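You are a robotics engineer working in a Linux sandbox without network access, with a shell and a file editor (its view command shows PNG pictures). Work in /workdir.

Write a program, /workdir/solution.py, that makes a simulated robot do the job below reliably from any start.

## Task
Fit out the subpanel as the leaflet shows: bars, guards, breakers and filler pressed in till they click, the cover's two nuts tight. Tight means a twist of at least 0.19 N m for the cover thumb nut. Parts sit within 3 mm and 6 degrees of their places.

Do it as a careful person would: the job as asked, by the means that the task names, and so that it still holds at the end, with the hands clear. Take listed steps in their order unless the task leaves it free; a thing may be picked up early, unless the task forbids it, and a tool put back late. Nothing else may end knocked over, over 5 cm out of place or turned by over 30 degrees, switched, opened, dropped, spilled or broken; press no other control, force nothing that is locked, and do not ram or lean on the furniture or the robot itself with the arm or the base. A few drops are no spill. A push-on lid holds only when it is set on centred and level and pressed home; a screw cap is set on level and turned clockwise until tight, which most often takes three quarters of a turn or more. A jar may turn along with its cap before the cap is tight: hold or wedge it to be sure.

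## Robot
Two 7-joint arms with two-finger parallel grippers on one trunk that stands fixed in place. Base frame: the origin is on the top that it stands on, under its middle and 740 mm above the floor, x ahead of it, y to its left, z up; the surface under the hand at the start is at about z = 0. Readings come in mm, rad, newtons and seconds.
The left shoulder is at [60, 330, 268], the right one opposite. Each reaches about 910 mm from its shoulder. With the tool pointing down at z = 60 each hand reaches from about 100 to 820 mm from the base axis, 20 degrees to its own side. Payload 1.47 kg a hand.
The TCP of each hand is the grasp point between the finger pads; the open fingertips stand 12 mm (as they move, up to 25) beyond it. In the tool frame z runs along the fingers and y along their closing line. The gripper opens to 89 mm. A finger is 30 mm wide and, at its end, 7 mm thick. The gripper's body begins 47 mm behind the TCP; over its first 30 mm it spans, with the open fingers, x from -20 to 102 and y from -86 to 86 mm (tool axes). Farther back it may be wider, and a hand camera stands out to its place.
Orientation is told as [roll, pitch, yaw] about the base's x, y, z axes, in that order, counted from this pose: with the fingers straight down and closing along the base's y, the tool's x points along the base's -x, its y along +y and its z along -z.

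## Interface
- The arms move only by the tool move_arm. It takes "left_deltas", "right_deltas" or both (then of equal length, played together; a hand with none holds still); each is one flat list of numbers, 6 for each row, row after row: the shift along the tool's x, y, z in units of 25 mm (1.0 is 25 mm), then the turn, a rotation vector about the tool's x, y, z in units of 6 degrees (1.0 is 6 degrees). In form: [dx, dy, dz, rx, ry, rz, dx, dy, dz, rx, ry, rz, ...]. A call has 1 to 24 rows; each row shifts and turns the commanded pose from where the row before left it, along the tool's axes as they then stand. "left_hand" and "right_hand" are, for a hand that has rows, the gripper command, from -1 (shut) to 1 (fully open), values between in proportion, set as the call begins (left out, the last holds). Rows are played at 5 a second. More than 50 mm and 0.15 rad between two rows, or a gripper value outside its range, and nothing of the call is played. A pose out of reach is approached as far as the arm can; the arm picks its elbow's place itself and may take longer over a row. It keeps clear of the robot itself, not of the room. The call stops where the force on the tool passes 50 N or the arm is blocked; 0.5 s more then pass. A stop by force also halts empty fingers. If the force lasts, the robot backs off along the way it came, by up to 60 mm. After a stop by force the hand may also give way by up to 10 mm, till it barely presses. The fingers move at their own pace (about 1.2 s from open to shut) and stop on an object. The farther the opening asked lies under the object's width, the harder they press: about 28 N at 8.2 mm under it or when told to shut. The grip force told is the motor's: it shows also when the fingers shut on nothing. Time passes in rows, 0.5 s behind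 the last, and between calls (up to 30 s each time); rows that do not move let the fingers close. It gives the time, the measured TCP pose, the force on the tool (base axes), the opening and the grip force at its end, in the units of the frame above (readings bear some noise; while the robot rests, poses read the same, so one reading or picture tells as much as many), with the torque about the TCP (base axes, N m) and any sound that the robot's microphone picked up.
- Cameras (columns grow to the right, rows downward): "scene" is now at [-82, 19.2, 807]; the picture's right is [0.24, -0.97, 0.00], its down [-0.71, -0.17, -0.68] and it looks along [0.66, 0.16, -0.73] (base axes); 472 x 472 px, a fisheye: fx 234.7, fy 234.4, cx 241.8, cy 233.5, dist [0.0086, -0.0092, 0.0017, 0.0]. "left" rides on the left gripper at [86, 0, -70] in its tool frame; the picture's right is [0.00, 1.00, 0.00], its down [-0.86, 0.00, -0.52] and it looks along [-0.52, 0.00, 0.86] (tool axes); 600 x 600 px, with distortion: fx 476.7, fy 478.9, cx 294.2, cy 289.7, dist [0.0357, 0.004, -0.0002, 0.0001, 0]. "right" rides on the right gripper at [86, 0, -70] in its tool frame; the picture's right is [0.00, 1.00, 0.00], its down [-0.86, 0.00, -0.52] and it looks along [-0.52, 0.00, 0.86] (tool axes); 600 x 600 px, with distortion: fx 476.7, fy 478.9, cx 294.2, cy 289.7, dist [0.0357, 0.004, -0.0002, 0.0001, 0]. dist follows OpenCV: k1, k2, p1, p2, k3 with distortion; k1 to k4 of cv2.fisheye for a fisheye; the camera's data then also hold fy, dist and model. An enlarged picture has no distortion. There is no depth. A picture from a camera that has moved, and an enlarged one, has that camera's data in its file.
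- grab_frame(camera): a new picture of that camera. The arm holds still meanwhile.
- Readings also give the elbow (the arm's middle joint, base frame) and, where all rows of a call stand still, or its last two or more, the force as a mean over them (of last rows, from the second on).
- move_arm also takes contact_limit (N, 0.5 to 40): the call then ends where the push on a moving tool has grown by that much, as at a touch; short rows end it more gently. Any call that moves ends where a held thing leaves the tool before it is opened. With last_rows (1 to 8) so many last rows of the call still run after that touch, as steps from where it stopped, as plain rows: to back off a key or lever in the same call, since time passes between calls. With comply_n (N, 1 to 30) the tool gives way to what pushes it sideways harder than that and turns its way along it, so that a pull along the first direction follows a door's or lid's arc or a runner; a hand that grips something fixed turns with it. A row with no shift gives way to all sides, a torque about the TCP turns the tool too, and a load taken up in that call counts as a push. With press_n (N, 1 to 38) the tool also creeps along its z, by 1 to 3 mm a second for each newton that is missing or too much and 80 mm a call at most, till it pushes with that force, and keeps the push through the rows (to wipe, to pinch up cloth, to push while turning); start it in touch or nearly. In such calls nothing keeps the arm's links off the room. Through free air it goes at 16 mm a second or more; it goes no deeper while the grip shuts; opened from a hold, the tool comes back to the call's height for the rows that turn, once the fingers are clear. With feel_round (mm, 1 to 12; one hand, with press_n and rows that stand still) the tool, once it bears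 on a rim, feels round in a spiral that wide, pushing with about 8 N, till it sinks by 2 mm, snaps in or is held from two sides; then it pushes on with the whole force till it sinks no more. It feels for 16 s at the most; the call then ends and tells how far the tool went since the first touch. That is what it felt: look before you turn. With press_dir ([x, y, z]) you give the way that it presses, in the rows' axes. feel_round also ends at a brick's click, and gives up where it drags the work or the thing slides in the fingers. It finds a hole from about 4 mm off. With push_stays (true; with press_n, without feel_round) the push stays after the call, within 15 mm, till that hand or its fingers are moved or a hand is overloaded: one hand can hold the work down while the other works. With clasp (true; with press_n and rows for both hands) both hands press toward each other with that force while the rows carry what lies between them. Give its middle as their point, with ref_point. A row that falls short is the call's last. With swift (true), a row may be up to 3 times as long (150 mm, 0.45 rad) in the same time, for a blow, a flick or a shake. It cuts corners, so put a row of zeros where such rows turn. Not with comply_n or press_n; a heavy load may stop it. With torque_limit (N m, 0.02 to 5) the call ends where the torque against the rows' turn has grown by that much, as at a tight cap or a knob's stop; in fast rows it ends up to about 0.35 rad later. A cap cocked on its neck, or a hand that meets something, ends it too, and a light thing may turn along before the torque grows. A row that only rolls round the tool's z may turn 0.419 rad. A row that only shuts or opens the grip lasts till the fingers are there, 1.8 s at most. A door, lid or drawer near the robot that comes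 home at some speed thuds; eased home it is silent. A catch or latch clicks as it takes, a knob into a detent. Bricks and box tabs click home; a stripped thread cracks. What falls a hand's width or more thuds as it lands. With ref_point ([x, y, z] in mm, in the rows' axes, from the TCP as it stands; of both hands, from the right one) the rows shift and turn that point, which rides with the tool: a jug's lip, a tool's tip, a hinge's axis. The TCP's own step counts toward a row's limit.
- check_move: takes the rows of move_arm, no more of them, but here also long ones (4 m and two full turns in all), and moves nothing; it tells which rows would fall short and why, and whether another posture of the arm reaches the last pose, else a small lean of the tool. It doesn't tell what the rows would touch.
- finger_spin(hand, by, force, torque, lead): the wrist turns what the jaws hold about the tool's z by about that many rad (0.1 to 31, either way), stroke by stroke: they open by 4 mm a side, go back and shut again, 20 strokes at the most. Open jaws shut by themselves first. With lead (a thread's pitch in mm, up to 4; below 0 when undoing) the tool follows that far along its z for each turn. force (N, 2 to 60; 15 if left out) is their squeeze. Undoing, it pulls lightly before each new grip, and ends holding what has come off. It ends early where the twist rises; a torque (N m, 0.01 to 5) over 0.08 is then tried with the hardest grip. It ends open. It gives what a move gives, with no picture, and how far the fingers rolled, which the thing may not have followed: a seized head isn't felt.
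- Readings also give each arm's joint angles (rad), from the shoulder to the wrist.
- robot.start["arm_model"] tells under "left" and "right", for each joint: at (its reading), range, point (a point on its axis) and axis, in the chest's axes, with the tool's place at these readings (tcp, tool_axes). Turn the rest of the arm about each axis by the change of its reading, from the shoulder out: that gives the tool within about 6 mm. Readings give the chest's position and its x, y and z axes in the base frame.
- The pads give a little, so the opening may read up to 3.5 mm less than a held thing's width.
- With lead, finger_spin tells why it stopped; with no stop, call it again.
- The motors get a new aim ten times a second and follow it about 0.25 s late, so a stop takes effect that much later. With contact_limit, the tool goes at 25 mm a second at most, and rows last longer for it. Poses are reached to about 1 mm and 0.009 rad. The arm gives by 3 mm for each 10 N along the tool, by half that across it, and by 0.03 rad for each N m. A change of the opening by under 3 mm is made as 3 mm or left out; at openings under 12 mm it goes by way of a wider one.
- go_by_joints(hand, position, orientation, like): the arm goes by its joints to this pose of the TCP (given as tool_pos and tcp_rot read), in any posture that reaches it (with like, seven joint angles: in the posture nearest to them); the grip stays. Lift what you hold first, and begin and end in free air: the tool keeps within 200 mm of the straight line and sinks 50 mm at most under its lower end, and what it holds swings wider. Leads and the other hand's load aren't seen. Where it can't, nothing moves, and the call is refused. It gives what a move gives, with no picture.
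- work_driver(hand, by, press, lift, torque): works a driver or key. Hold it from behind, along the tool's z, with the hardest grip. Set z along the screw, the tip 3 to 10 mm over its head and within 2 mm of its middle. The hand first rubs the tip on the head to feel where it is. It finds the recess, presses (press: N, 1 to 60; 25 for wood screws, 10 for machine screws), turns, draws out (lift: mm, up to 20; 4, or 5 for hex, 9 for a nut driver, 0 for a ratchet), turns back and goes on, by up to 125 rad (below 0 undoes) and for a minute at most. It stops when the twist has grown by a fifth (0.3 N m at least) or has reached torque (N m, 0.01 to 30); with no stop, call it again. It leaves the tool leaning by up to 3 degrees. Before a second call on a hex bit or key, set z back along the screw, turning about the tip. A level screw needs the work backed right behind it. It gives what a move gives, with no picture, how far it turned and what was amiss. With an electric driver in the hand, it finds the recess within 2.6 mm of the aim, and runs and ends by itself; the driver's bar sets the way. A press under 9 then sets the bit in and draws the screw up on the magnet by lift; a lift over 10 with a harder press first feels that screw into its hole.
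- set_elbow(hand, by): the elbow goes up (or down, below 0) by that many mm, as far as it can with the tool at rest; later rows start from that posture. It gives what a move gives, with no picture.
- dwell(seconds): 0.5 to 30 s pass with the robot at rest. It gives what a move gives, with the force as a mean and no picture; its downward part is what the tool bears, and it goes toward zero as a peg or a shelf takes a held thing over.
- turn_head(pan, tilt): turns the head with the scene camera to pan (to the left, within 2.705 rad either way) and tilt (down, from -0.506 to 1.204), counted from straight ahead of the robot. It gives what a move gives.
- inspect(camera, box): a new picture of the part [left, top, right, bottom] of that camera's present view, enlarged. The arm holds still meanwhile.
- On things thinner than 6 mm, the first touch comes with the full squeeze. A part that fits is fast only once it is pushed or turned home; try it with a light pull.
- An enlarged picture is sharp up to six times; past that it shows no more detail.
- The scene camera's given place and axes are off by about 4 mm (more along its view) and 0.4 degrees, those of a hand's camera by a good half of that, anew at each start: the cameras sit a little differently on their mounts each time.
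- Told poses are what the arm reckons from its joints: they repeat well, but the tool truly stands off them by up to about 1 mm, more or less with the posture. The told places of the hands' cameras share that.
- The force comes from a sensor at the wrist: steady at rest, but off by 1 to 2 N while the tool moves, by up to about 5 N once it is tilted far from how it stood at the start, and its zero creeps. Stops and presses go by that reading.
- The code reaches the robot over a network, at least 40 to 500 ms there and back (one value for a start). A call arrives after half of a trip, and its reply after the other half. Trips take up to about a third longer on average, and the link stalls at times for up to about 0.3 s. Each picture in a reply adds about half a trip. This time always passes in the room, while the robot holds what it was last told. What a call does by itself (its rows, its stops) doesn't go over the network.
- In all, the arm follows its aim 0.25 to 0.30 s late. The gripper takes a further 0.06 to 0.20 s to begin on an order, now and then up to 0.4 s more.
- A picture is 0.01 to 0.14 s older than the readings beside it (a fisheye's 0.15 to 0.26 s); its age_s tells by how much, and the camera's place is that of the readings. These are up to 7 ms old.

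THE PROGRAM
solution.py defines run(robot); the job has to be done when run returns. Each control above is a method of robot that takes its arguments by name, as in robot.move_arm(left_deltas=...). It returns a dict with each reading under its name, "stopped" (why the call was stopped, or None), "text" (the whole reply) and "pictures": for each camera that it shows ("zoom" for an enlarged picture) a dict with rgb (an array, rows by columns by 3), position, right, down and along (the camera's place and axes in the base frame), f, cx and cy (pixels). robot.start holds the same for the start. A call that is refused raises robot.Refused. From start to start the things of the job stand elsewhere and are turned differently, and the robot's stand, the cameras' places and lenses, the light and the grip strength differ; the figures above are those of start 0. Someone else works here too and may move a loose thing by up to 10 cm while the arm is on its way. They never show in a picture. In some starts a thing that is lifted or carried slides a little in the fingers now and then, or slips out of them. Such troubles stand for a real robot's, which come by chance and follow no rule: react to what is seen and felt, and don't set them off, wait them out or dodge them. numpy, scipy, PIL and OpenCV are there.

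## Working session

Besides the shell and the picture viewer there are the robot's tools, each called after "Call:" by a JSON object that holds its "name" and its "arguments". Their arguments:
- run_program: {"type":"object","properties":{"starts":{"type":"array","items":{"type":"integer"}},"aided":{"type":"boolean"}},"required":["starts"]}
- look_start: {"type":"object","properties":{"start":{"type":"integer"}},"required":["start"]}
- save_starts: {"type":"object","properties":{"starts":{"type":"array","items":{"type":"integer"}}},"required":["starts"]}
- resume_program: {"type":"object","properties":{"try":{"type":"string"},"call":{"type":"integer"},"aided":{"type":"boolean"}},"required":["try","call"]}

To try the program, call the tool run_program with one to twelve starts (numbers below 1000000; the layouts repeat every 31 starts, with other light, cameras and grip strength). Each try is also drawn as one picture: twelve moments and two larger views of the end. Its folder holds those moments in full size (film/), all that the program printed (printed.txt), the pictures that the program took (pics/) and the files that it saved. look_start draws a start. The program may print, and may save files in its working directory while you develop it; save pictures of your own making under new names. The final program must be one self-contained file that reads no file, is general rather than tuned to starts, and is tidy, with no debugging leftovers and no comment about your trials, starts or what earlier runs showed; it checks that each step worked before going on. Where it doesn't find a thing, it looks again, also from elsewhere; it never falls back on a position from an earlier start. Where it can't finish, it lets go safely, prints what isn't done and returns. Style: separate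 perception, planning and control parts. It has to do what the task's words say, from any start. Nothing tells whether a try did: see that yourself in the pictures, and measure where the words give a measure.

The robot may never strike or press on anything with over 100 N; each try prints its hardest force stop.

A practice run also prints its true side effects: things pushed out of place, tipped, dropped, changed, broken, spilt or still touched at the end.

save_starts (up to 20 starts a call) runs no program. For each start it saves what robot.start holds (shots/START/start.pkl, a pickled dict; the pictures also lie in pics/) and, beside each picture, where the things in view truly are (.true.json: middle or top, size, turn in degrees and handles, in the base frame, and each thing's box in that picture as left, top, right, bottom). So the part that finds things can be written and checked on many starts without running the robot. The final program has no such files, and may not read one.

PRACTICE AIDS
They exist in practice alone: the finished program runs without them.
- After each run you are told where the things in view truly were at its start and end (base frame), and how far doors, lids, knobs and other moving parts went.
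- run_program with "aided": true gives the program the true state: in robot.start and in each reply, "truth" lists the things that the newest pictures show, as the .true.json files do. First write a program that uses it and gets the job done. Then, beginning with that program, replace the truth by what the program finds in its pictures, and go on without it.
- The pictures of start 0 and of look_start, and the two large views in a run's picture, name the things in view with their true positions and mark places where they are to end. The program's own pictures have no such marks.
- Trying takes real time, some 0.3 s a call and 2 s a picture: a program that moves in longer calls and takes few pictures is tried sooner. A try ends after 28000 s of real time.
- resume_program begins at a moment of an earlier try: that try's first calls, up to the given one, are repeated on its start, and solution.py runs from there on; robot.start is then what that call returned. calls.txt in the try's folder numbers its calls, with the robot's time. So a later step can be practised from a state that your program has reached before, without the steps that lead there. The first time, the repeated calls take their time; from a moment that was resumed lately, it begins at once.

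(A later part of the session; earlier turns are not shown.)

```bash
cd /workdir; cat src/e_kinematics.py src/f_planner.py
```

```text
# =============================================================================
# Planning, part 1: the arms' kinematics
# =============================================================================

FINGERS_DOWN = np.diag([-1.0, 1.0, -1.0])  # the tool's axes at zero roll, pitch and yaw


def tool_pose(position, angles):
    return pose(position, Rotation.from_euler("xyz", angles).as_matrix() @ FINGERS_DOWN)


def tool_angles(T):
    R = T[:3, :3] @ FINGERS_DOWN
    yaw = math.atan2(R[1, 0], R[0, 0])
    rest = flat(0, 0, -yaw)[:3, :3] @ R
    return [math.atan2(-rest[1, 2], rest[1, 1]), math.atan2(-rest[2, 0], rest[0, 0]), yaw]


class Kinematics:
    def __init__(self, start, side):
        model, chest = start["arm_model"][side], np.array(start["chest position"])
        self.zero = np.array(model["at"])
        self.low, self.high = np.array(model["range"]).T + [[0.06], [-0.06]]
        self.points, self.axes = np.array(model["point"]) + chest, unit(np.array(model["axis"]))
        self.tool = pose(np.array(model["tcp"]) + chest, Rotation.from_matrix(np.transpose(model["tool_axes"])).as_matrix())
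        self.base, self.sense = self.points[0, :2], np.sign(self.axes[0, 2])
        self.cross = np.array([np.cross(np.eye(3), axis) for axis in self.axes])

    def forward(self, joints):
        """Tool poses, and each joint's point and axis, for rows of joint angles."""
        angles = np.atleast_2d(joints) - self.zero
        rotation, offset = np.tile(np.eye(3), (len(angles), 1, 1)), np.zeros((len(angles), 3))
        points, axes = [], []
        for angle, point, axis, cross in zip(angles.T[..., None, None], self.points, self.axes, self.cross):
            points.append(rotation @ point + offset)
            axes.append(rotation @ axis)
            rotation = rotation @ (np.eye(3) + np.sin(angle) * cross + (1 - np.cos(angle)) * (cross @ cross))
            offset = points[-1] - rotation @ point
        tools = np.tile(np.eye(4), (len(angles), 1, 1))
        tools[:, :3, :3], tools[:, :3, 3] = rotation @ self.tool[:3, :3], rotation @ self.tool[:3, 3] + offset
        return tools, np.stack(points, 1), np.stack(axes, 1)

    def spine(self, joints):
        """Points along the middle of the forearm, and of the wrist."""
        tools, points, axes = self.forward(joints)
        back = axes[:, 4] * np.sign(((points[:, 3] - points[:, 4]) * axes[:, 4]).sum(1))[:, None]
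        return (points[:, 4, None] + np.arange(0, 301, 50)[:, None] * back[:, None],
                tools[:, None, :3, 3] - np.arange(165, 260, 45)[:, None] * tools[:, None, :3, 2])

    def upright_posture(self, goals):
        """A first guess with the elbow up and the arm in one plane."""
        wrist = goals[:, :2, 3] - 250 * goals[:, :2, 2] - self.base
        swing = np.arctan2(wrist[:, 1], wrist[:, 0])
        yaw = np.arctan2(goals[:, 1, 0] + goals[:, 0, 1], goals[:, 0, 0] - goals[:, 1, 1])
        joints = np.tile([0, 0.2, 0, 1.9, 0, 1.05, 0], (len(goals), 1))
        joints[:, 0], joints[:, 6] = self.sense * swing, -self.sense * wrap(yaw - swing)
        return joints

    def solve(self, goals, seeds=None, rounds=40, elbow_up=True):
        """Joint angles for tool poses, and whether they reach them."""
        goals = np.reshape(goals, (-1, 4, 4))
        joints = self.upright_posture(goals) if seeds is None else np.broadcast_to(seeds, (len(goals), 7))
        for left in range(rounds, -1, -1):
            tools, points, axes = self.forward(joints)
            twist = Rotation.from_matrix(goals[:, :3, :3] @ tools[:, :3, :3].transpose(0, 2, 1)).as_rotvec()
            error = np.hstack([(goals[:, :3, 3] - tools[:, :3, 3]) / 300, twist])
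            if not left:
                return joints, norm(error) < 0.002
            slopes = np.concatenate([np.cross(axes, tools[:, None, :3, 3] - points) / 300, axes], 2)
            solver = slopes @ np.linalg.inv(slopes.transpose(0, 2, 1) @ slopes + 1e-3 * np.eye(6))
            drift = joints * [0, 0, -0.4, 0, 0, 0, 0] * (elbow_up and left > 8)
            step = drift + np.einsum("nij,nj->ni", solver, error - np.einsum("nij,ni->nj", slopes, drift))
            step *= np.minimum(1, 0.35 / np.maximum(np.abs(step).max(1, keepdims=True), 1e-9))
            joints = np.clip(joints + step, self.low, self.high)



# =============================================================================
# Planning, part 2: room for the gripper, grips, places to turn a part over, routes
# =============================================================================

Move = namedtuple("Move", "side grip opening goal final")  # goal: the thing's pose when it is let go
Route = namedtuple("Route", "lift waypoints")  # straight up to lift, then by the joints through (pose, joints)

TRUNK = 68  # how near to the axis of an arm's trunk the robot lets a gripper come

# Postures to try, counted from the upright one: with the wrist rolled, with the wrist flipped outward, with the elbow out
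POSTURES = np.array([[0] * 7] + [[s * swing, lean, s * roll, fold, s * twist, bend, s * spin] for swing, lean, roll, fold, twist, bend, spin in (
    (0, 0, 0, 0, 0.9, 0, 0), (0.9, -0.5, -0.7, 0.9, 2.6, -1.65, -2.6), (-0.63, -0.9, 0.9, 0.9, 0.6, 0, -0.54)) for s in (1, -1)])


@functools.cache
def gripper_points(*widths):
    """Points on the fingers, and on the rest of the gripper, at these openings."""
    return (surface([solid for width in widths for solid in fingers(width)], 5),
            surface([solid for width in widths for solid in hand(width)], 12))


@functools.cache
def gripper_hull(width):
    """Fewer points, for the room that the robot keeps round its gripper."""
    return surface(fingers(width) + hand(max(width, 55)), 22)


@functools.cache
def skin(kind):
    return surface(kind.shape.solids, 10)


def swept(load):
    """Points in the tool's frame that a held thing may take up if it turns a little between the pads."""
    return np.vstack([apply(about_pads(turn(Y, angle)) @ load.pose, skin(load.kind)) for angle in (-0.22, 0, 0.22)])


class Relief:
    """The height of whatever stands on each cell of the table."""

    def __init__(self, world, but=None):
        self.height = np.zeros(world.clear.shape, np.float32)
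        layers = []
        for thing in world.things:
            for solid in thing.kind.shape.solids if thing is not but else ():
                corners = apply(thing.pose, solid)
                top = corners[:, 2].max()
                if thing.kind in (LEAFLET, MAST):  # these slant
                    cloud = (corners[:, None] + np.linspace(0, 1, 60)[:, None, None, None] * (corners - corners[:, None])).reshape(-1, 3)
                    layers += [(z, cloud[cloud[:, 2] > z - 15]) for z in np.arange(top, 0, -15)]
                else:
                    layers.append((top, corners))
        for top, corners in sorted(layers, key=first):
            stamp(self.height, corners, float(top))
        for area, patch in blobs(world.strange):
            self.height[patch] = np.maximum(self.height[patch], 280 if area > 25000 else 100 if area > 6000 else 75 if area > 900 else 20)
        self.widened = {}

    def over(self, points, margin):
        """How high each point is over everything within margin mm of it sideways."""
        if margin not in self.widened:
            self.widened[margin] = widen(self.height, margin / CELL)
        return points[..., 2] - self.widened[margin][cells(points)]

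    def admits(self, tools, widths, sideways=2, below=2):
        """For each tool pose: whether the gripper, at these openings, keeps so far beside or over everything."""
        free = np.ones(len(tools), bool)
        for stride in (16, 1):
            for points, more in zip(gripper_points(*widths), (0, 4)):
                for some in np.array_split(np.nonzero(free)[0], 1 + free.sum() // (400 * stride)):
                    free[some] = self.over(apply_each(tools[some], points[::stride]), sideways + more).min(1) > below + more
        return free


@functools.cache
def all_grips(kind):
    """Every way to pinch such a thing: arrays of tool poses, widths, firmness and a number for each direction."""
    tools, widths, firmness = [], [], []
    weight = np.average([solid.mean(0) for solid in kind.shape.solids], 0, [ConvexHull(solid).volume for solid in kind.shape.solids])
    for (axis, solid), angle in itertools.product(kind.pinches, np.arange(48) * 7.5 * DEG):
        low, high, across = solid.min(0), solid.max(0), np.eye(3)[axis]
        middle, width = (low + high) / 2, high[axis] - low[axis]
        if width > WIDEST - 10:
            continue
        face = np.stack(np.meshgrid(*[[0] if k == axis else np.arange(-half + 1.5, half - 1, 1.5)
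                                      for k, half in enumerate((high - low) / 2)]), -1).reshape(-1, 3)
        ahead = apply(turn(across, angle), np.roll(across, 1))
        aside = np.cross(across, ahead)
        u, v, centre = face @ aside, face @ ahead, (weight - middle) @ np.transpose([aside, ahead])
        offsets, depths = np.arange(-45, 46, 2.5), v.min() + np.arange(3, 36, 1.5)
        beside, within = (np.abs(u - offsets[:, None]) < PAD - 1) * 1.0, (v < depths[:, None]).T * 1.0
        count = np.maximum(beside @ within, 1e-3)
        lever = np.hypot(beside * u @ within / count - centre[0], beside * v @ within / count - centre[1])
        firm = np.log(np.minimum(count * 2.25, 300) / 300) - lever / 80
        i, j = np.nonzero(count * 2.25 > 40)
        for s in SIDES:
            some = np.tile(pose(rotation=np.transpose([s * aside, s * across, ahead])), (len(i), 1, 1)).astype(np.float32)
            some[:, :3, 3] = middle + offsets[i, None] * aside + (depths[j, None] - fingertip(width)) * ahead
            tools.append(some)
            widths.append(np.full(len(i), width))
            firmness.append(firm[i, j])
    if kind is NUT:  # it can be pinched from any side
        rolls = np.float32(kind.twins[:12:2])
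        tools, widths, firmness = [roll @ some for roll in rolls for some in tools], widths * len(rolls), firmness * len(rolls)
    family = [np.full(len(some), number) for number, some in enumerate(tools)]
    return [np.concatenate(values) for values in (tools, widths, firmness, family)]


def lowest_point(T, grips, widths):
    """How high over the table the gripper's lowest corner is, for grips on a thing in this pose."""
    heights = np.zeros(len(grips))
    for width in np.unique(widths):
        corners = np.vstack(fingers(width) + [solid + (0, 0, 3) for solid in hand(min(width + 14, WIDEST))])
        up = T[2] @ grips[widths == width]
        heights[widths == width] = (up[:, :3] @ corners[ConvexHull(corners).vertices].T).min(1) + up[:, 3]
    return heights


def grip_number(kind, number):
    tools, widths, _, _ = all_grips(kind)
    return Grip(pose(tools[number, :3, 3], Rotation.from_matrix(tools[number, :3, :3]).as_matrix()), float(widths[number]))


@functools.cache
def nearly_shut(width):
    """Points on fingers that hold something of this width, each moved out by 3.5 mm."""
    points = surface(fingers(width), 2.5)
    return points + 3.5 * np.sign(points) * Y


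@functools.cache
def fits_round(kind, up, number, opening):
    """Whether the open gripper slides down past a thing that lies with this side up, and then shuts on the right faces."""
    grip = grip_number(kind, number)
    outside = apply(grip.tool, np.vstack(gripper_points(opening)))
    outside = outside[norm(np.cross(outside - kind.middle, up)) < kind.radius + 5]
    return not (kind.shape.hides(1e5 * np.array(up), outside, 2.5).any() or kind.shape.holds(apply(grip.tool, nearly_shut(grip.width)), 2.5).any())


def wander(a, b, free, allowed):
    """A path between two postures by way of random ones, grown from both ends; or None."""
    rng, trees = np.random.default_rng(0), ([[a]], [[b]])
    for k in range(800):
        mine, theirs = trees[k % 2], trees[1 - k % 2]
        path = mine[rng.integers(len(mine))]
        via = path[-1] + rng.normal(0, 0.3, 7)
        if allowed(via) and free(path[-1], via):
            mine.append(path + [via])
            other = min(theirs, key=lambda branch: norm(branch[-1] - via))
            if free(via, other[-1]):
                rest, path = (mine[-1] + other[::-1])[::-1 if k % 2 else 1], [a]
                while len(rest) > 1:  # leave out what isn't needed
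                    rest = rest[next((n for n in range(len(rest) - 1, 1, -1) if free(rest[0], rest[n])), 1):]
                    path.append(rest[0])
                return path
    return None


class Planner:
    def __init__(self, start, world):
        self.world, self.arms = world, {side: Kinematics(start, side) for side in ("left", "right")}
        self.refused = []  # (side, tool pose) that the robot would not or could not take

    # ---- reach

    def link_room(self, side, joints, relief):
        """How far the forearm and the wrist could sink."""
        forearm, wrist = self.arms[side].spine(joints)
        return np.minimum(relief.over(forearm, 56).min(1) - 62, relief.over(wrist, 46).min(1) - 52)

    def self_room(self, side, joints, width):
        """How far the forearm, the wrist and the gripper keep from the mast and from the trunks of both arms."""
        arm, other = self.arms[side], next(arm for name, arm in self.arms.items() if name != side)
        tools, pivots, axes = arm.forward(joints)
        shoulder = (pivots[:, 1] - 50 * axes[:, 1])[:, None]  # the housing that stands out beside the upper arm
        room = []
        for points, radius in ((np.hstack(arm.spine(joints)), 50), (apply_each(tools, gripper_hull(width)), 0)):
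            mast = np.hypot(points[..., 0] + (points[..., 2] - 85) / 9, points[..., 1]) - 40
            trunk = norm(points[..., :2] - other.base) - np.interp(points[..., 2] + radius, (150, 200), (TRUNK, 105))
            own = np.hypot(norm(points[..., :2] - arm.base), np.maximum(0, points[..., 2] - 268)) - (54 if radius else TRUNK)
            room.append(np.min([mast, trunk, own, norm(points - shoulder) - (56 if radius else 72)], (0, 2)) - radius)
        return np.minimum(*room)

    def off_trunks(self, tools, width):
        """How much nearer to the arms' trunks the robot would let the gripper come."""
        room = np.full(len(tools), np.inf)
        for arm in self.arms.values():
            near = norm(tools[:, :2, 3] - arm.base) < 250
            room[near] = norm(apply_each(tools[near], gripper_hull(width))[..., :2] - arm.base).min(1) - TRUNK
        return room

    def reach(self, side, tools, relief, width, rise=70):
        """Joint angles for tool poses, and how awkward each is: infinite if the arm can't go there and rise from there."""
        arm, tools = self.arms[side], np.reshape(tools, (-1, 4, 4))
        best, least = np.zeros((len(tools), 7)), np.full(len(tools), np.inf)
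        radius = norm(tools[:, :2, 3] - 150 * tools[:, :2, 2] - arm.base)
        for change in POSTURES:
            flipped = abs(change[4]) > 2
            todo = np.nonzero((least > 1.0) & (radius < 290) if flipped else np.isinf(least) & (radius < 760))[0]
            if not len(todo):
                continue
            joints, low_ok = arm.solve(tools[todo], wrap(arm.upright_posture(tools[todo]) + change), 30, not change[2])
            above, high_ok = arm.solve(raised(tools[todo], rise), joints, 8, False)
            spare = np.minimum(*(np.minimum(q - arm.low, arm.high - q).min(1) for q in (joints, above)))
            bent = np.minimum(np.abs(joints[:, 5]), np.abs(above[:, 5]))
            room = np.minimum(self.self_room(side, joints, width), self.self_room(side, above, width))
            good = low_ok & high_ok & (np.abs(above - joints).max(1) < 0.8) & (spare > 0.005)
            good &= (room > 0) & (self.link_room(side, joints, relief) > 0)
            cost = 3 * np.maximum(0, [0.4 - bent, 0.3 - spare, 0.9 - joints[:, 3], 0.5 - room / 60]).sum(0) + 0.4 * flipped
            better = good & (cost < least[todo])
            best[todo[better]], least[todo[better]] = joints[better], cost[better]
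        for other, T in self.refused:
            alike = (norm(tools[:, :3, 3] - T[:3, 3]) < (40 if norm(T[:2, 3] - arm.base) > 200 else 4)) & (np.abs(tools[:, :3, :3] - T[:3, :3]).max((1, 2)) < 0.1)
            least[alike & (other == side)] = np.inf
        return best, least

    def viewpoints(self, side, point, distance, joints, tilts=(0.0, 0.35, 0.6)):
        """Tool poses from which the hand's camera looks at a point, the handiest first."""
        relief, tools, costs = Relief(self.world), [], []
        for tilt, yaw in itertools.product(tilts, np.arange(12) * 30 * DEG):
            tool = hanging((0, 0, 0), yaw, 0.5434 - tilt)
            camera = tool @ CAMERA
            tools.append(pose(point - distance * camera[:3, 2] - camera[:3, 3]) @ tool)
            costs.append(2 * (tilt - tilts[0]) ** 2)
        tools = np.array(tools)
        postures, awkward = self.reach(side, tools, relief, WIDEST, 20)
        costs = costs + awkward + 0.1 * norm(postures - joints)
        eyes = (tools @ CAMERA)[:, None, :3, 3]
        in_sight = relief.over(point + np.linspace(0.3, 1, 30)[:, None] * (eyes - point), 30).min(1) > 0
        costs = np.where(relief.admits(tools, (WIDEST,), 12, 17), costs + 3 * ~in_sight, np.inf)
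        return [tools[k] for k in np.argsort(costs) if np.isfinite(costs[k])]

    def nearest_sides(self, point):
        return sorted(self.arms, key=lambda side: norm(point[:2] - self.arms[side].base) - 250 * (side == "left"))

    # ---- routes

    def shaft(self, side, tool, joints, width):
        """The poses straight over this one that the arm can rise through, with their joint angles."""
        tools = np.array([raised(tool, by) for by in range(0, 400, 10)])
        postures, ok = self.arms[side].solve(tools, joints, 14, False)
        room = self.self_room(side, postures, width)
        ok &= (room > min(0, room[0]) - 1) & (np.abs(np.diff(postures, axis=0, prepend=postures[:1])).max(1) < 0.25)
        return list(zip(tools, postures))[:1 + np.cumprod(ok[1:]).sum()]

    def stages(self, side, a, b):
        """Cuts a move by the joints into pieces that keep the tool near a straight line; gives their ends."""
        path = self.arms[side].forward(np.linspace(a, b, 9))[0][:, :3, 3]
        straight = norm(path - np.linspace(path[0], path[-1], 9)).max() < 120 and path[:, 2].min() > path[(0, -1), 2].min() - 25
        if straight and np.abs(b - a)[:6].max() < 1.5:
            return [b]
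        halfway = max((a + share * (b - a) for share in (0.5, 0.38, 0.62, 0.25, 0.75)), key=lambda joints: min(abs(joints[5]), 0.35))
        return self.stages(side, a, halfway) + self.stages(side, halfway, b)

    def route(self, side, tool, joints, goal, width, load=None, may_rise=True):
        """A way from a pose to somewhere straight over the goal; load: a held thing, with its pose in the tool's frame."""
        relief, arm, width = Relief(self.world), self.arms[side], 5 * round(width / 5)
        cloud = np.vstack(gripper_points(min(width + 4, WIDEST)) + ((swept(load),) if load else ()))

        def headroom(postures):
            points = apply_each(arm.forward(postures)[0], cloud)
            return np.min([relief.over(points, 14).min(1) - 15, self.link_room(side, postures, relief) - 5,
                           self.self_room(side, postures, width) - 10], 0)

        def free(a, b):
            room = headroom(np.linspace(a, b, 4 + int(np.abs(b - a).max() / 0.05)))
            return room.min() >= min(0, room[0], room[-1]) - 1

        def lifted(shaft, height):
            points = apply(shaft[0][0], cloud)
            by = max(height - points[:, 2].min(), min(130 - points[:, 2].min(), 20 - relief.over(points, 14).min()))
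            return shaft[int(np.clip(math.ceil(by / 10), 0, len(shaft) - 1))]

        targets = [target[0] for target, awkward in (self.reach(side, goal, relief, width, rise) for rise in (70, 20)) if np.isfinite(awkward[0])]
        if not targets:
            return None
        up, down = self.shaft(side, tool, joints, width)[:None if may_rise else 1], self.shaft(side, goal, targets[0], width)

        def along(path, start, end):
            stages = [stage for p, q in zip(path, path[1:]) for stage in self.stages(side, p, q)]
            return Route(start, list(zip(list(arm.forward(stages)[0][:-1]) + [end], stages)))

        for height in (80, 125, 180, 250, 320):
            (start, a), (end, b) = lifted(up, height), lifted(down, height)
            detours = [] if height < 125 else [
                np.array([(1 - share) * a[0] + share * b[0], shoulder, 0, elbow, 0, 1.0, (1 - roll) * a[6] + roll * b[6]])
                for shoulder, elbow in ((0.0, 2.0), (-0.3, 2.0), (0.1, 1.5)) for share, roll in ((0.5, 0.5), (0, 0), (1, 1), (0, 1), (1, 0))]
            for path in [[a, b]] + [[a, via, b] for via in detours]:
                if all(free(p, q) for p, q in zip(path, path[1:])):
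                    return along(path, start, end)
        (start, a), (end, b) = lifted(up, 180), lifted(down, 180)
        path = wander(a, b, free, lambda via: abs(via[5]) > 0.35 and (via > arm.low).all() and (via < arm.high).all() and headroom(via)[0] > 10)
        return path and along(path, start, end)

    # ---- moves

    def final_moves(self, kind, T, step, relief):
        """Grips that take a part from where it lies straight to its seat, the best first."""
        seat, found = self.world.box.pose @ step.seat, []
        twins = kind.twins[:len(kind.twins) // 2] if kind is NUT else kind.twins
        grips = [(twin, grip, number) for number, grip in enumerate(step.grips) for twin in twins]
        picks = np.array([T @ twin @ grip.tool for twin, grip, _ in grips])
        sets = np.array([seat @ grip.tool for grip in step.grips])
        width = step.grips[0].width
        crowded = relief.over(apply_each(sets, gripper_points(width)[1]), 4).min(1) < 2
        for extra, side in itertools.product((14, 8), self.arms):
            opening = max(width + extra, 18)
            usable = np.nonzero(relief.admits(picks, (width, opening), 4 if extra > 8 else 2))[0]
            if len(usable):
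                before, pick_cost = self.reach(side, picks[usable], relief, opening)
                after, set_cost = self.reach(side, sets, relief, width + 6)
                for k, posture, cost in zip(usable, before, pick_cost):
                    twin, grip, number = grips[k]
                    cost += set_cost[number] + 0.08 * norm(after[number] - posture) + norm(grip.tool[:2, 3]) / 40
                    if np.isfinite(cost) and not crowded[number]:
                        move = Move(side, Grip(twin @ grip.tool, width), opening, seat @ inverse(twin), True)
                        found.append((cost + (extra < 14) + 0.5 * (side == "right"), move))
        return [move for _, move in sorted(found, key=first)]

    def pickable(self, kind, T, rest, relief):
        """(cost, side, grip, opening) for grips that can take a thing where it lies and set it down in this rest."""
        tools, widths, firmness, family = all_grips(kind)
        at_pick, at_rest = T[2] @ tools, rest[2] @ tools
        keep = np.nonzero((at_pick[:, 2] < 0.01) & (at_rest[:, 2] < 0.01) & (np.abs(at_pick[:, 1]) < 0.6) & (np.abs(at_rest[:, 1]) < 0.1))[0]
        spare = np.minimum(*(lowest_point(P, tools[keep], widths[keep]) for P in (T, rest)))
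        keep, spare = keep[spare > 2.5], spare[spare > 2.5]
        costs = -firmness[keep] - 0.05 * np.minimum(spare, 8) + 0.25 * (2 + at_pick[keep, 2] + at_rest[keep, 2]) ** 2
        order = np.argsort(costs)
        order = order[np.unique(np.column_stack([family[keep[order]], np.floor(tools[keep[order], :3, 3] / 5)]), axis=0, return_index=True)[1]]
        keep, costs, options = keep[order], costs[order], []
        ups, served = [tuple(P[2, :3].round(2)) for P in (T, rest)], set()
        for width, extra in itertools.product(np.unique(widths[keep]).tolist(), (14, 8)):
            opening, found = min(width + extra, WIDEST), []
            some = np.nonzero((widths[keep] == width) & ~np.isin(family[keep], list(served)))[0]
            some = some[relief.admits(T @ tools[keep[some]], (width, opening), 4 if extra > 8 else 2)]
            aside = self.off_trunks(T @ tools[keep[some]], opening)
            some, cost = some[aside > 0], (costs[some] + np.maximum(0, 1 - aside / 15) + 0.4 * (extra < 14))[aside > 0]
            tries = Counter()
            for k in np.argsort(cost):
                number = keep[some[k]]
                tries[family[number]] += 1
                if family[number] not in served and tries[family[number]] < 25 and all(fits_round(kind, up, number, opening) for up in ups):
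                    served.add(family[number])
                    found.append((cost[k], grip_number(kind, number)))
            for side in self.arms if found else ():
                _, awkward = self.reach(side, [T @ grip.tool for _, grip in found], relief, opening)
                options += [(cost + 0.5 * more + 0.6 * (side == "right"), side, grip, opening)
                            for (cost, grip), more in zip(found, awkward) if np.isfinite(more)]
        return sorted(options, key=first)

    def places(self, side, kind, rest, grip, opening, near, relief):
        """Poses in this rest, on bare mat, in which the held thing can be set down; the best first."""
        world, base = self.world, self.arms[side].base
        held = rest @ grip.tool
        footprint = norm(apply(rest, kind.shape.corners)[:, :2]).max()
        bare = (world.clear | (relief.height == 0) & ~world.strange & (norm(CELLS - near[:2]) < kind.radius)) & (relief.height == 0)
        free = cv2.distanceTransform((widen(widen(bare, 2), -2) & world.table).astype(np.uint8), cv2.DIST_L2, 5)[::8, ::8] * CELL - footprint
        spots = np.dstack([CELLS[::8, ::8], np.zeros(free.shape)])
        distance = norm(spots[..., :2] - base)
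        usable = (free > 15) & (distance > 220) & (distance < 720) & (spots[..., 0] > 120) & world.station(spots)
        usable &= widen(world.table, -(footprint + 35) / CELL)[::8, ::8] > 0
        spots, free, distance = spots[usable], free[usable], distance[usable]
        costs = (norm(spots - near) + norm(spots - world.box.pose[:3, 3])) / 700
        costs += np.maximum(0, [(45 - free) / 30, (distance - 600) / 150, (300 - distance) / 100, (280 - spots[:, 0]) / 120]).sum(0)
        yaws = np.arange(24) * 15 * DEG
        costs = costs[:, None] + np.zeros(len(yaws))
        if held[2, 2] > -0.75:  # a tool that lies nearly level has to point away from the shoulder
            turned = np.abs(wrap(heading(held[:3, 2]) + yaws - np.arctan2(*(spots[:, :2] - base).T[::-1])[:, None]))
            costs += np.where((turned < 110 * DEG) & (distance[:, None] > 330), np.maximum(0, 520 - distance[:, None]) / 150, np.inf)
        order = np.argsort(costs, None)[:np.isfinite(costs).sum()]
        for batch in np.array_split(order, 1 + len(order) // 500) if len(order) else ():
            i, j = np.unravel_index(batch, costs.shape)
            goals = np.array([flat(*spots[a, :2], yaws[b]) for a, b in zip(i, j)]) @ rest
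            roomy = np.nonzero(relief.admits(goals @ grip.tool, (grip.width, opening), 8))[0]
            if len(roomy):
                _, awkward = self.reach(side, goals[roomy] @ grip.tool, relief, opening)
                for k in np.argsort(costs[i, j][roomy] + awkward)[:np.isfinite(awkward).sum()]:
                    yield goals[roomy[k]]

    def moves(self, thing, step):
        """First moves of the ways to bring a part to its seat, the shortest ways first."""
        kind, relief = thing.kind, Relief(self.world, thing)
        rests = {tuple((rest @ twin)[2, :3].round()): (number, rest @ twin)
                 for number, rest in enumerate(kind.rests) for twin in kind.twins[::-(-len(kind.twins) // 4)]}.values()
        failures = Counter()  # how often a rest has led nowhere with so many moves left

        @functools.cache
        def options(key):
            T = np.reshape(key, (4, 4))
            found = [(cost + 0.3 * (number > 0) + 0.3 * (number == kind.rest_of(T)), number, rest, *way)
                     for number, rest in rests for cost, *way in self.pickable(kind, T, rest, relief)[:6]]
            return sorted(found, key=first)

        def search(T, left):
            if not left:
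                yield from self.final_moves(kind, T, step, relief)
                return
            patience = 24 if left == 1 else 3
            for _, number, rest, side, grip, opening in options(tuple(T.flat)):
                tried, places = [], self.places(side, kind, rest, grip, opening, apply(T, kind.middle), relief)
                for goal in places if failures[number, left] < patience else ():
                    if failures[number, left] >= patience or len(tried) >= patience / 2:
                        break
                    if all(norm(goal[:3, 3] - other[:3, 3]) > 80 or np.abs(goal - other)[:3, :3].max() > 0.4 for other in tried):
                        tried.append(goal)
                        if next(search(goal, left - 1), None):
                            yield Move(side, grip, opening, goal, False)
                        else:
                            failures[number, left] += 1

        for detours in range(4):
            yield from search(thing.pose, detours)
```

```bash
cd /workdir; cat src/g_control.py src/h_scout.py
```

```text
# =============================================================================
# Control: the arms' moves, grips and pictures
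# =============================================================================


GIVE, SKEW = 0.55, 0.35  # how far the arm gives, in mm for each newton, and what share of that it goes astray


class Setback(Exception):
    """Something went otherwise than planned; where is the spot that needs a new look, if any."""

    def __init__(self, reason, where=None):
        super().__init__(reason)
        self.where = where


class Arm:
    def __init__(self, robot, side):
        self.robot, self.side = robot, side
        self.mount, self.calibrated = np.eye(4), False
        self.base = np.array(robot.start["arm_model"][side]["point"][0][:2])
        self.clicked, self.tare = False, np.zeros(3)
        self._note(robot.start)
        self.aim = self.tool  # the commanded pose, from which the rows of a move count

    def _note(self, reply):
        def reading(name):
            return reply[f"{self.side}_{name}"]
        self.tool = tool_pose(reading("tool_pos"), reading("tcp_rot"))
        self.joints, self.width = np.array(reading("joint angles")), reading("width")
        self.force, self.torque = np.array(reading("ft_force")), np.array(reading("torque"))
        self.stopped, self.text = reply["stopped"] or "", reply["text"]
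        self.clicked |= "snap" in str(reply.get("heard"))

    def _call(self, control, **arguments):
        try:
            self._note(getattr(self.robot, control)(**arguments))
        except self.robot.Refused as refusal:
            self.stopped = ""
            raise Setback(f"the robot refused a move: {refusal}") from None

    def _play(self, rows, width=None, **options):
        if width is not None:
            options[f"{self.side}_hand"] = float(np.clip(2 * width / WIDEST - 1, -1, 1))
        options = {name: value for name, value in options.items() if value is not None}
        self._call("move_arm", **{f"{self.side}_deltas": np.ravel(rows).tolist()}, **options)

    def _rows(self, goal, step, swing=0.1):
        """Rows that lead straight to a pose."""
        change = inverse(self.aim) @ goal
        twist = rotvec(change)
        count = max(1, math.ceil(max(norm(change[:3, 3]) / step, norm(twist) / swing)))
        return [[*Rotation.from_rotvec(-twist * k / count).apply(change[:3, 3] / count / 25), *(twist / count / (6 * DEG))]
                for k in range(count)]

    def _check_arrival(self, goal):
        miss = norm(self.tool[:3, 3] - goal[:3, 3])
        self.aim = goal if miss < 3 and not self.stopped else self.tool
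        if self.stopped:
            raise Setback(self.stopped, self.tool[:3, 3])
        if miss > 8:
            raise Setback(f"a move fell short by {miss:.0f} mm")

    def _verdict(self, goal):
        try:
            return self.robot.check_move(**{f"{self.side}_deltas": np.ravel(self._rows(goal, 100, 0.5)).tolist()})["text"]
        except self.robot.Refused:
            return ""

    def can_reach(self, goal):
        """Whether the robot would go straight to this pose."""
        return "every row is in reach" in self._verdict(goal)

    def can_take(self, goal):
        """Whether the robot has any posture for this pose."""
        return "no clear posture" not in self._verdict(goal)

    def line(self, goal, step=25.0, touch=None):
        """Goes straight to a pose. With touch, it stops where it meets so many newtons, and tells whether it did."""
        rows = self._rows(goal, step)
        for k in range(0, len(rows), 24):
            self._play(rows[k:k + 24], contact_limit=touch)
            if self.stopped:
                break
        if touch and "as much as was asked" in self.stopped:
            way = unit(goal[:3, 3] - self.aim[:3, 3])
            self.aim = pose(self.aim[:3, 3] + way * (way @ (self.tool[:3, 3] - self.aim[:3, 3])), goal[:3, :3])
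            return True
        self._check_arrival(goal)
        return False

    def rise(self, by, **options):
        return self.line(raised(self.aim, by), **options)

    def sink(self, goal):
        """Sinks through what should be free air."""
        if self.line(goal, 5, 8):
            self.rise(30)
            raise Setback("something is in the way", goal[:3, 3])

    def swing(self, goal, joints):
        """Goes by the joints to a pose, in the posture nearest to these angles; failing that, straight."""
        try:
            self._call("go_by_joints", hand=self.side, position=goal[:3, 3].tolist(), orientation=tool_angles(goal), like=joints.tolist())
        except Setback:
            if not self.can_reach(goal):
                raise
            self.line(goal)
        self._check_arrival(goal)

    def grip(self, width):
        self._play([[0] * 6], width)

    def settle(self, goal):
        """Goes to a pose, and makes up for what the readings show it to be off sideways."""
        self.line(goal)
        for _ in range(2):
            miss = (goal - self.tool)[:2, 3]
            if norm(miss) > 0.3:
                self.line(shift(*miss) @ self.aim)

    def press(self, forces):
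        """Leans on what the tool touches with each of these forces in turn, straight down, till it clicks."""
        outward = np.append(unit(self.tool[:2, 3] - self.base), 0)
        give = GIVE * (np.eye(3) + SKEW * (np.outer(outward, Z) + np.outer(Z, outward)))
        for force in forces:
            if not self.clicked:
                goal = pose(-give @ (force * Z - self.force + self.tare)) @ self.aim
                self._play(self._rows(goal, 3))
                self.aim = self.tool if self.stopped else goal
        relaxed = pose(self.tool[:3, 3], self.aim[:3, :3])
        self._play(self._rows(relaxed, 10))
        self.aim = self.tool if self.stopped else relaxed

    def touch(self, goal, step, force):
        """Goes slowly toward a pose till it meets something; tells whether it did."""
        self.tare, self.clicked = self.force, False
        return self.line(goal, step, force)

    def spin(self, by, **options):
        self._call("finger_spin", hand=self.side, by=by, **options)
        self.aim = self.tool

    def picture(self, box=(5, 5, 595, 595)):
        reply = self.robot.inspect(camera=self.side, box=[int(value) for value in box])
        return View(reply["pictures"]["zoom"], self.side, self.mount)


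class Body:
    """Both arms, moved one at a time along planned routes."""

    def __init__(self, robot, planner):
        self.planner, self.arms = planner, {side: Arm(robot, side) for side in planner.arms}
        self.load = None  # a thing in the working hand, with its pose in the tool's frame

    def parking(self, side):
        base = self.planner.arms[side].base
        return hanging((base[0], base[1] + math.copysign(500, base[1]), 380), math.copysign(math.pi / 2, base[1]))

    def park(self, arm):
        if norm(arm.tool[:3, 3] - self.parking(arm.side)[:3, 3]) > 30:
            self.planner.refused[:] = [entry for entry in self.planner.refused if entry[1][2, 3] < 370]
            self.travel(arm, self.parking(arm.side))

    def use(self, side):
        """This arm, with the other out of its way."""
        for arm in self.arms.values():
            if arm.side != side:
                self.park(arm)
        return self.arms[side]

    def travel(self, arm, goal, width=None, may_rise=True):
        """Brings the tool to a free place straight over a pose that it can reach from there, with the fingers at this opening."""
        route = self.planner.route(arm.side, arm.aim, arm.joints, goal, width or arm.width, self.load, may_rise)
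        if route and route.lift[2, 3] > arm.aim[2, 3] + 1:
            try:
                arm.line(route.lift)
            except Setback:
                if arm.stopped:
                    raise
                return self.travel(arm, goal, width, False)
        try:
            if route is None:
                raise Setback("there is no route")
            if width and abs(width - arm.width) > 3:
                arm.grip(width)
            for waypoint in route.waypoints:
                arm.swing(*waypoint)
            if arm.aim[2, 3] > goal[2, 3] + 1 and not arm.can_reach(goal):
                raise Setback("a pose is out of reach")
        except Setback as setback:
            if setback.where is None:
                self.planner.refused.append((arm.side, goal))
            raise

# =============================================================================
# Looking: where to point the cameras, and when
# =============================================================================


@functools.cache
def finger_shape(width):
    return Shape(fingers(width) + hand(width)[:2], piece=100.0)


class Scout:
    def __init__(self, body):
        self.body, self.planner, self.world = body, body.planner, body.planner.world

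    def view(self, arm, *box):
        """A picture, with all that is known to hide things in it."""
        view, load = arm.picture(*box), self.body.load
        view.blockers = [(finger_shape(round(arm.width)), view.tool)] + [(t.kind.shape, t.pose) for t in self.world.things if not t.loose]
        if load:
            view.blockers.append((load.kind.shape, view.tool @ load.pose))
        return view

    def closer(self, arm, view, point, reach=80.0):
        """An enlarged picture of what lies within reach of a point."""
        half = np.clip(reach * view.f / apply(inverse(view.pose), point)[2], 50, 295)
        middle = np.clip(view.project(point), half + 2, 598 - half)
        return self.view(arm, (*(middle - half), *(middle + half)))

    def aim(self, point, distance, sides=None, choose=lambda tools: tools, **options):
        """Points a hand's camera at a spot, and gives that arm."""
        for side in sides or self.planner.nearest_sides(point):
            for tool in choose(self.planner.viewpoints(side, point, distance, self.body.arms[side].joints, **options))[:3]:
                try:
                    arm = self.body.use(side)
                    self.body.travel(arm, tool, WIDEST)
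                    if arm.aim[2, 3] > tool[2, 3] + 1:
                        arm.line(tool)
                    return arm
                except Setback:
                    continue
        raise Setback("no camera gets a view of the place")

    def sweep(self):
        """Finders for pictures from high over the whole table."""
        for arm in self.body.arms.values():
            arm.rise(max(0, 420 - arm.aim[2, 3]))
        finders = []
        for side, headings in (("right", (35, -10)), ("left", (-75, -25, 25, 65, 105))):
            arm = self.body.use(side)
            for angle in np.multiply(headings, DEG):
                tool = hanging((0, 0, 0), angle, 0.5434)
                eye = apply(flat(*self.planner.arms[side].base, angle), (400, 0, 540))
                try:
                    self.body.travel(arm, pose(eye - (tool @ CAMERA)[:3, 3]) @ tool)
                    finders.append(self.world.read(self.view(arm)))
                except Setback:
                    continue
        return finders

    def survey(self):
        """Finds the box, the leaflet and the cover, and notes where else something stands."""
        world, finders = self.world, self.sweep()
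        world.box = world.find_large(BOX, finders)
        if not world.box:
            raise Setback("the subpanel isn't in sight")
        leaflet = world.find_large(LEAFLET, finders, world.box.pose @ shift(y=300))
        for reach in (25, 5) if leaflet else ():  # in one picture alone, its print passes for its edge
            leaflet.pose = fit_on_table([finder.view for finder in finders], LEAFLET, leaflet.pose, reach)[0]
        world.find_large(COVER, finders)
        for finder in finders:
            world.update(finder)

    def calibrate(self, side):
        """Measures how a hand's camera sits on its mount, by the box as seen from several sides."""
        arm, world, views = self.body.arms[side], self.world, []
        if arm.calibrated:
            return

        def most_different(tools):
            return sorted(tools, key=lambda tool: -min((norm(rotvec(inverse(view.tool) @ tool)) for view in views), default=0))
        for tilt in (0.0, 0.5, 0.2, 0.55):
            try:
                self.aim(apply(world.box.pose, (0, 0, 30)), 340, [side], most_different, tilts=(tilt,))
                views.append(self.view(arm))
            except Setback:
                continue
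        if len(views) < 2:
            raise Setback("the box can't be seen from enough sides")
        change, mount, match = calibrate(views, [world.box] + world.fitted)
        if match.support < 0.2:
            raise Setback("the box doesn't look as expected")
        if not any(other.calibrated for other in self.body.arms.values()):
            world.box.pose = change @ world.box.pose
        arm.mount, arm.calibrated = mount, True

    def look(self, point, distance=330.0, doubted=()):
        """Brings what is known round a spot up to date, finding the doubted things anew; gives the arm and its picture."""
        sides = [side for side in self.planner.nearest_sides(point) if self.planner.viewpoints(side, point, distance, np.zeros(7))]
        if not sides:
            raise Setback("no camera gets a view of the place")
        self.calibrate(sides[0])
        arm = self.aim(point, distance, sides)
        view = self.view(arm)
        self.world.things[:] = [thing for thing in self.world.things if thing not in doubted]
        self.world.update(self.world.read(view), functools.partial(self.closer, arm, view))
        return arm, view

    def explore(self, enough):
        """Looks where parts may lie, till enough() is true."""
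        visited = []
        while not enough() and len(visited) < 25:
            spot = self.world.unexplored(visited)
            if spot is None:
                break
            visited.append(spot)
            try:
                self.look(spot, 380)
            except Setback:
                continue
        return enough()

    def search(self, kind):
        """Looks for a part that isn't where it was: first nearby, then over the whole table again."""
        if not self.explore(lambda: self.world.of_kind(kind)):
            self.world.forget(self.world.box.middle, math.inf)
            for finder in self.sweep():
                self.world.update(finder)
            if not self.explore(lambda: self.world.of_kind(kind)):
                raise Setback("the part isn't in sight")

    def review(self, point):
        """A new look round a spot where something went amiss, and a close one at each part there."""
        world, point = self.world, np.append(point[:2], 10)
        covers = [thing for thing in world.of_kind(COVER) if norm(thing.middle - point) < 120]
        world.forget(point, 140)
        arm, view = self.look(point, 480 if covers else 330, covers)
        for thing in [t for t in world.things if t.loose and t.kind in PARTS and norm(t.middle - point) < 70 and world.on_mat(t)]:
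            kind = thing.kind
            finder = world.enlarged(self.closer(arm, view, thing.middle, kind.radius + 20), thing)
            found = finder.identify(finder.view.project(thing.middle), PARTS, [(kind, kind.rest_of(thing.pose))])
            merit, seen = max([finder.rate(kind, thing.pose)] + [(found[0] - 0.02, found[1])] * bool(found), key=first)
            thing.kind, thing.pose = seen.kind, seen.pose
            if merit < 0.1:
                world.things.remove(thing)

    def confirm(self, arm, thing):
        """From just over a thing: its pose as this arm sees it, or None if it lies so differently that a new plan is due."""
        kind, view = thing.kind, self.view(arm)
        merit, change = fit_lying(view, kind, thing.pose, 6)
        if merit < 0.55:
            merit, change = max((merit + 0.05, change), fit_lying(view, kind, thing.pose, 20), key=first)
        flipped = False
        for flip in kind.flips:
            other, more = fit_lying(view, kind, change @ thing.pose @ flip, 3)
            if other > merit + 0.015:
                merit, change, flipped, thing.pose = other, more @ change, True, thing.pose @ flip
        if merit < 0.42:
            if not self.world.on_mat(thing):
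                self.world.things.remove(thing)
            raise Setback("the part has moved", thing.middle)
        seen, moved = change @ thing.pose, norm(apply(change @ thing.pose - thing.pose, kind.shape.corners)).max()
        thing.pose = flat(*(seen[:2, 3] - thing.pose[:2, 3]), 0) @ pose(thing.pose[:3, 3], (flat(0, 0, rotvec(change)[2]) @ thing.pose)[:3, :3])
        thing.kind = Finder(view, self.world.mats[arm.side]).best_sort(kind, seen, 6)
        return None if flipped or moved > 12 or thing.kind is not kind else seen

    def locate(self, arm, thing, seat):
        """How far a thing that was let go stands off its seat; its pose is brought up to date."""
        kind = thing.kind
        spread = (0.4, 0.4, 3, 0.003, 0.003, 1e-4) if kind is NUT else (2, 2, 3, 3 / kind.radius, 3 / kind.radius, 2 / kind.radius)
        change, match = fit_near(self.view(arm), [Thing(kind, seat)], apply(seat, kind.middle), spread, 8)
        if match.support < 0.3:
            return math.inf
        thing.pose = change @ thing.pose
        return norm(apply(change @ seat - seat, kind.shape.corners)).max()
```

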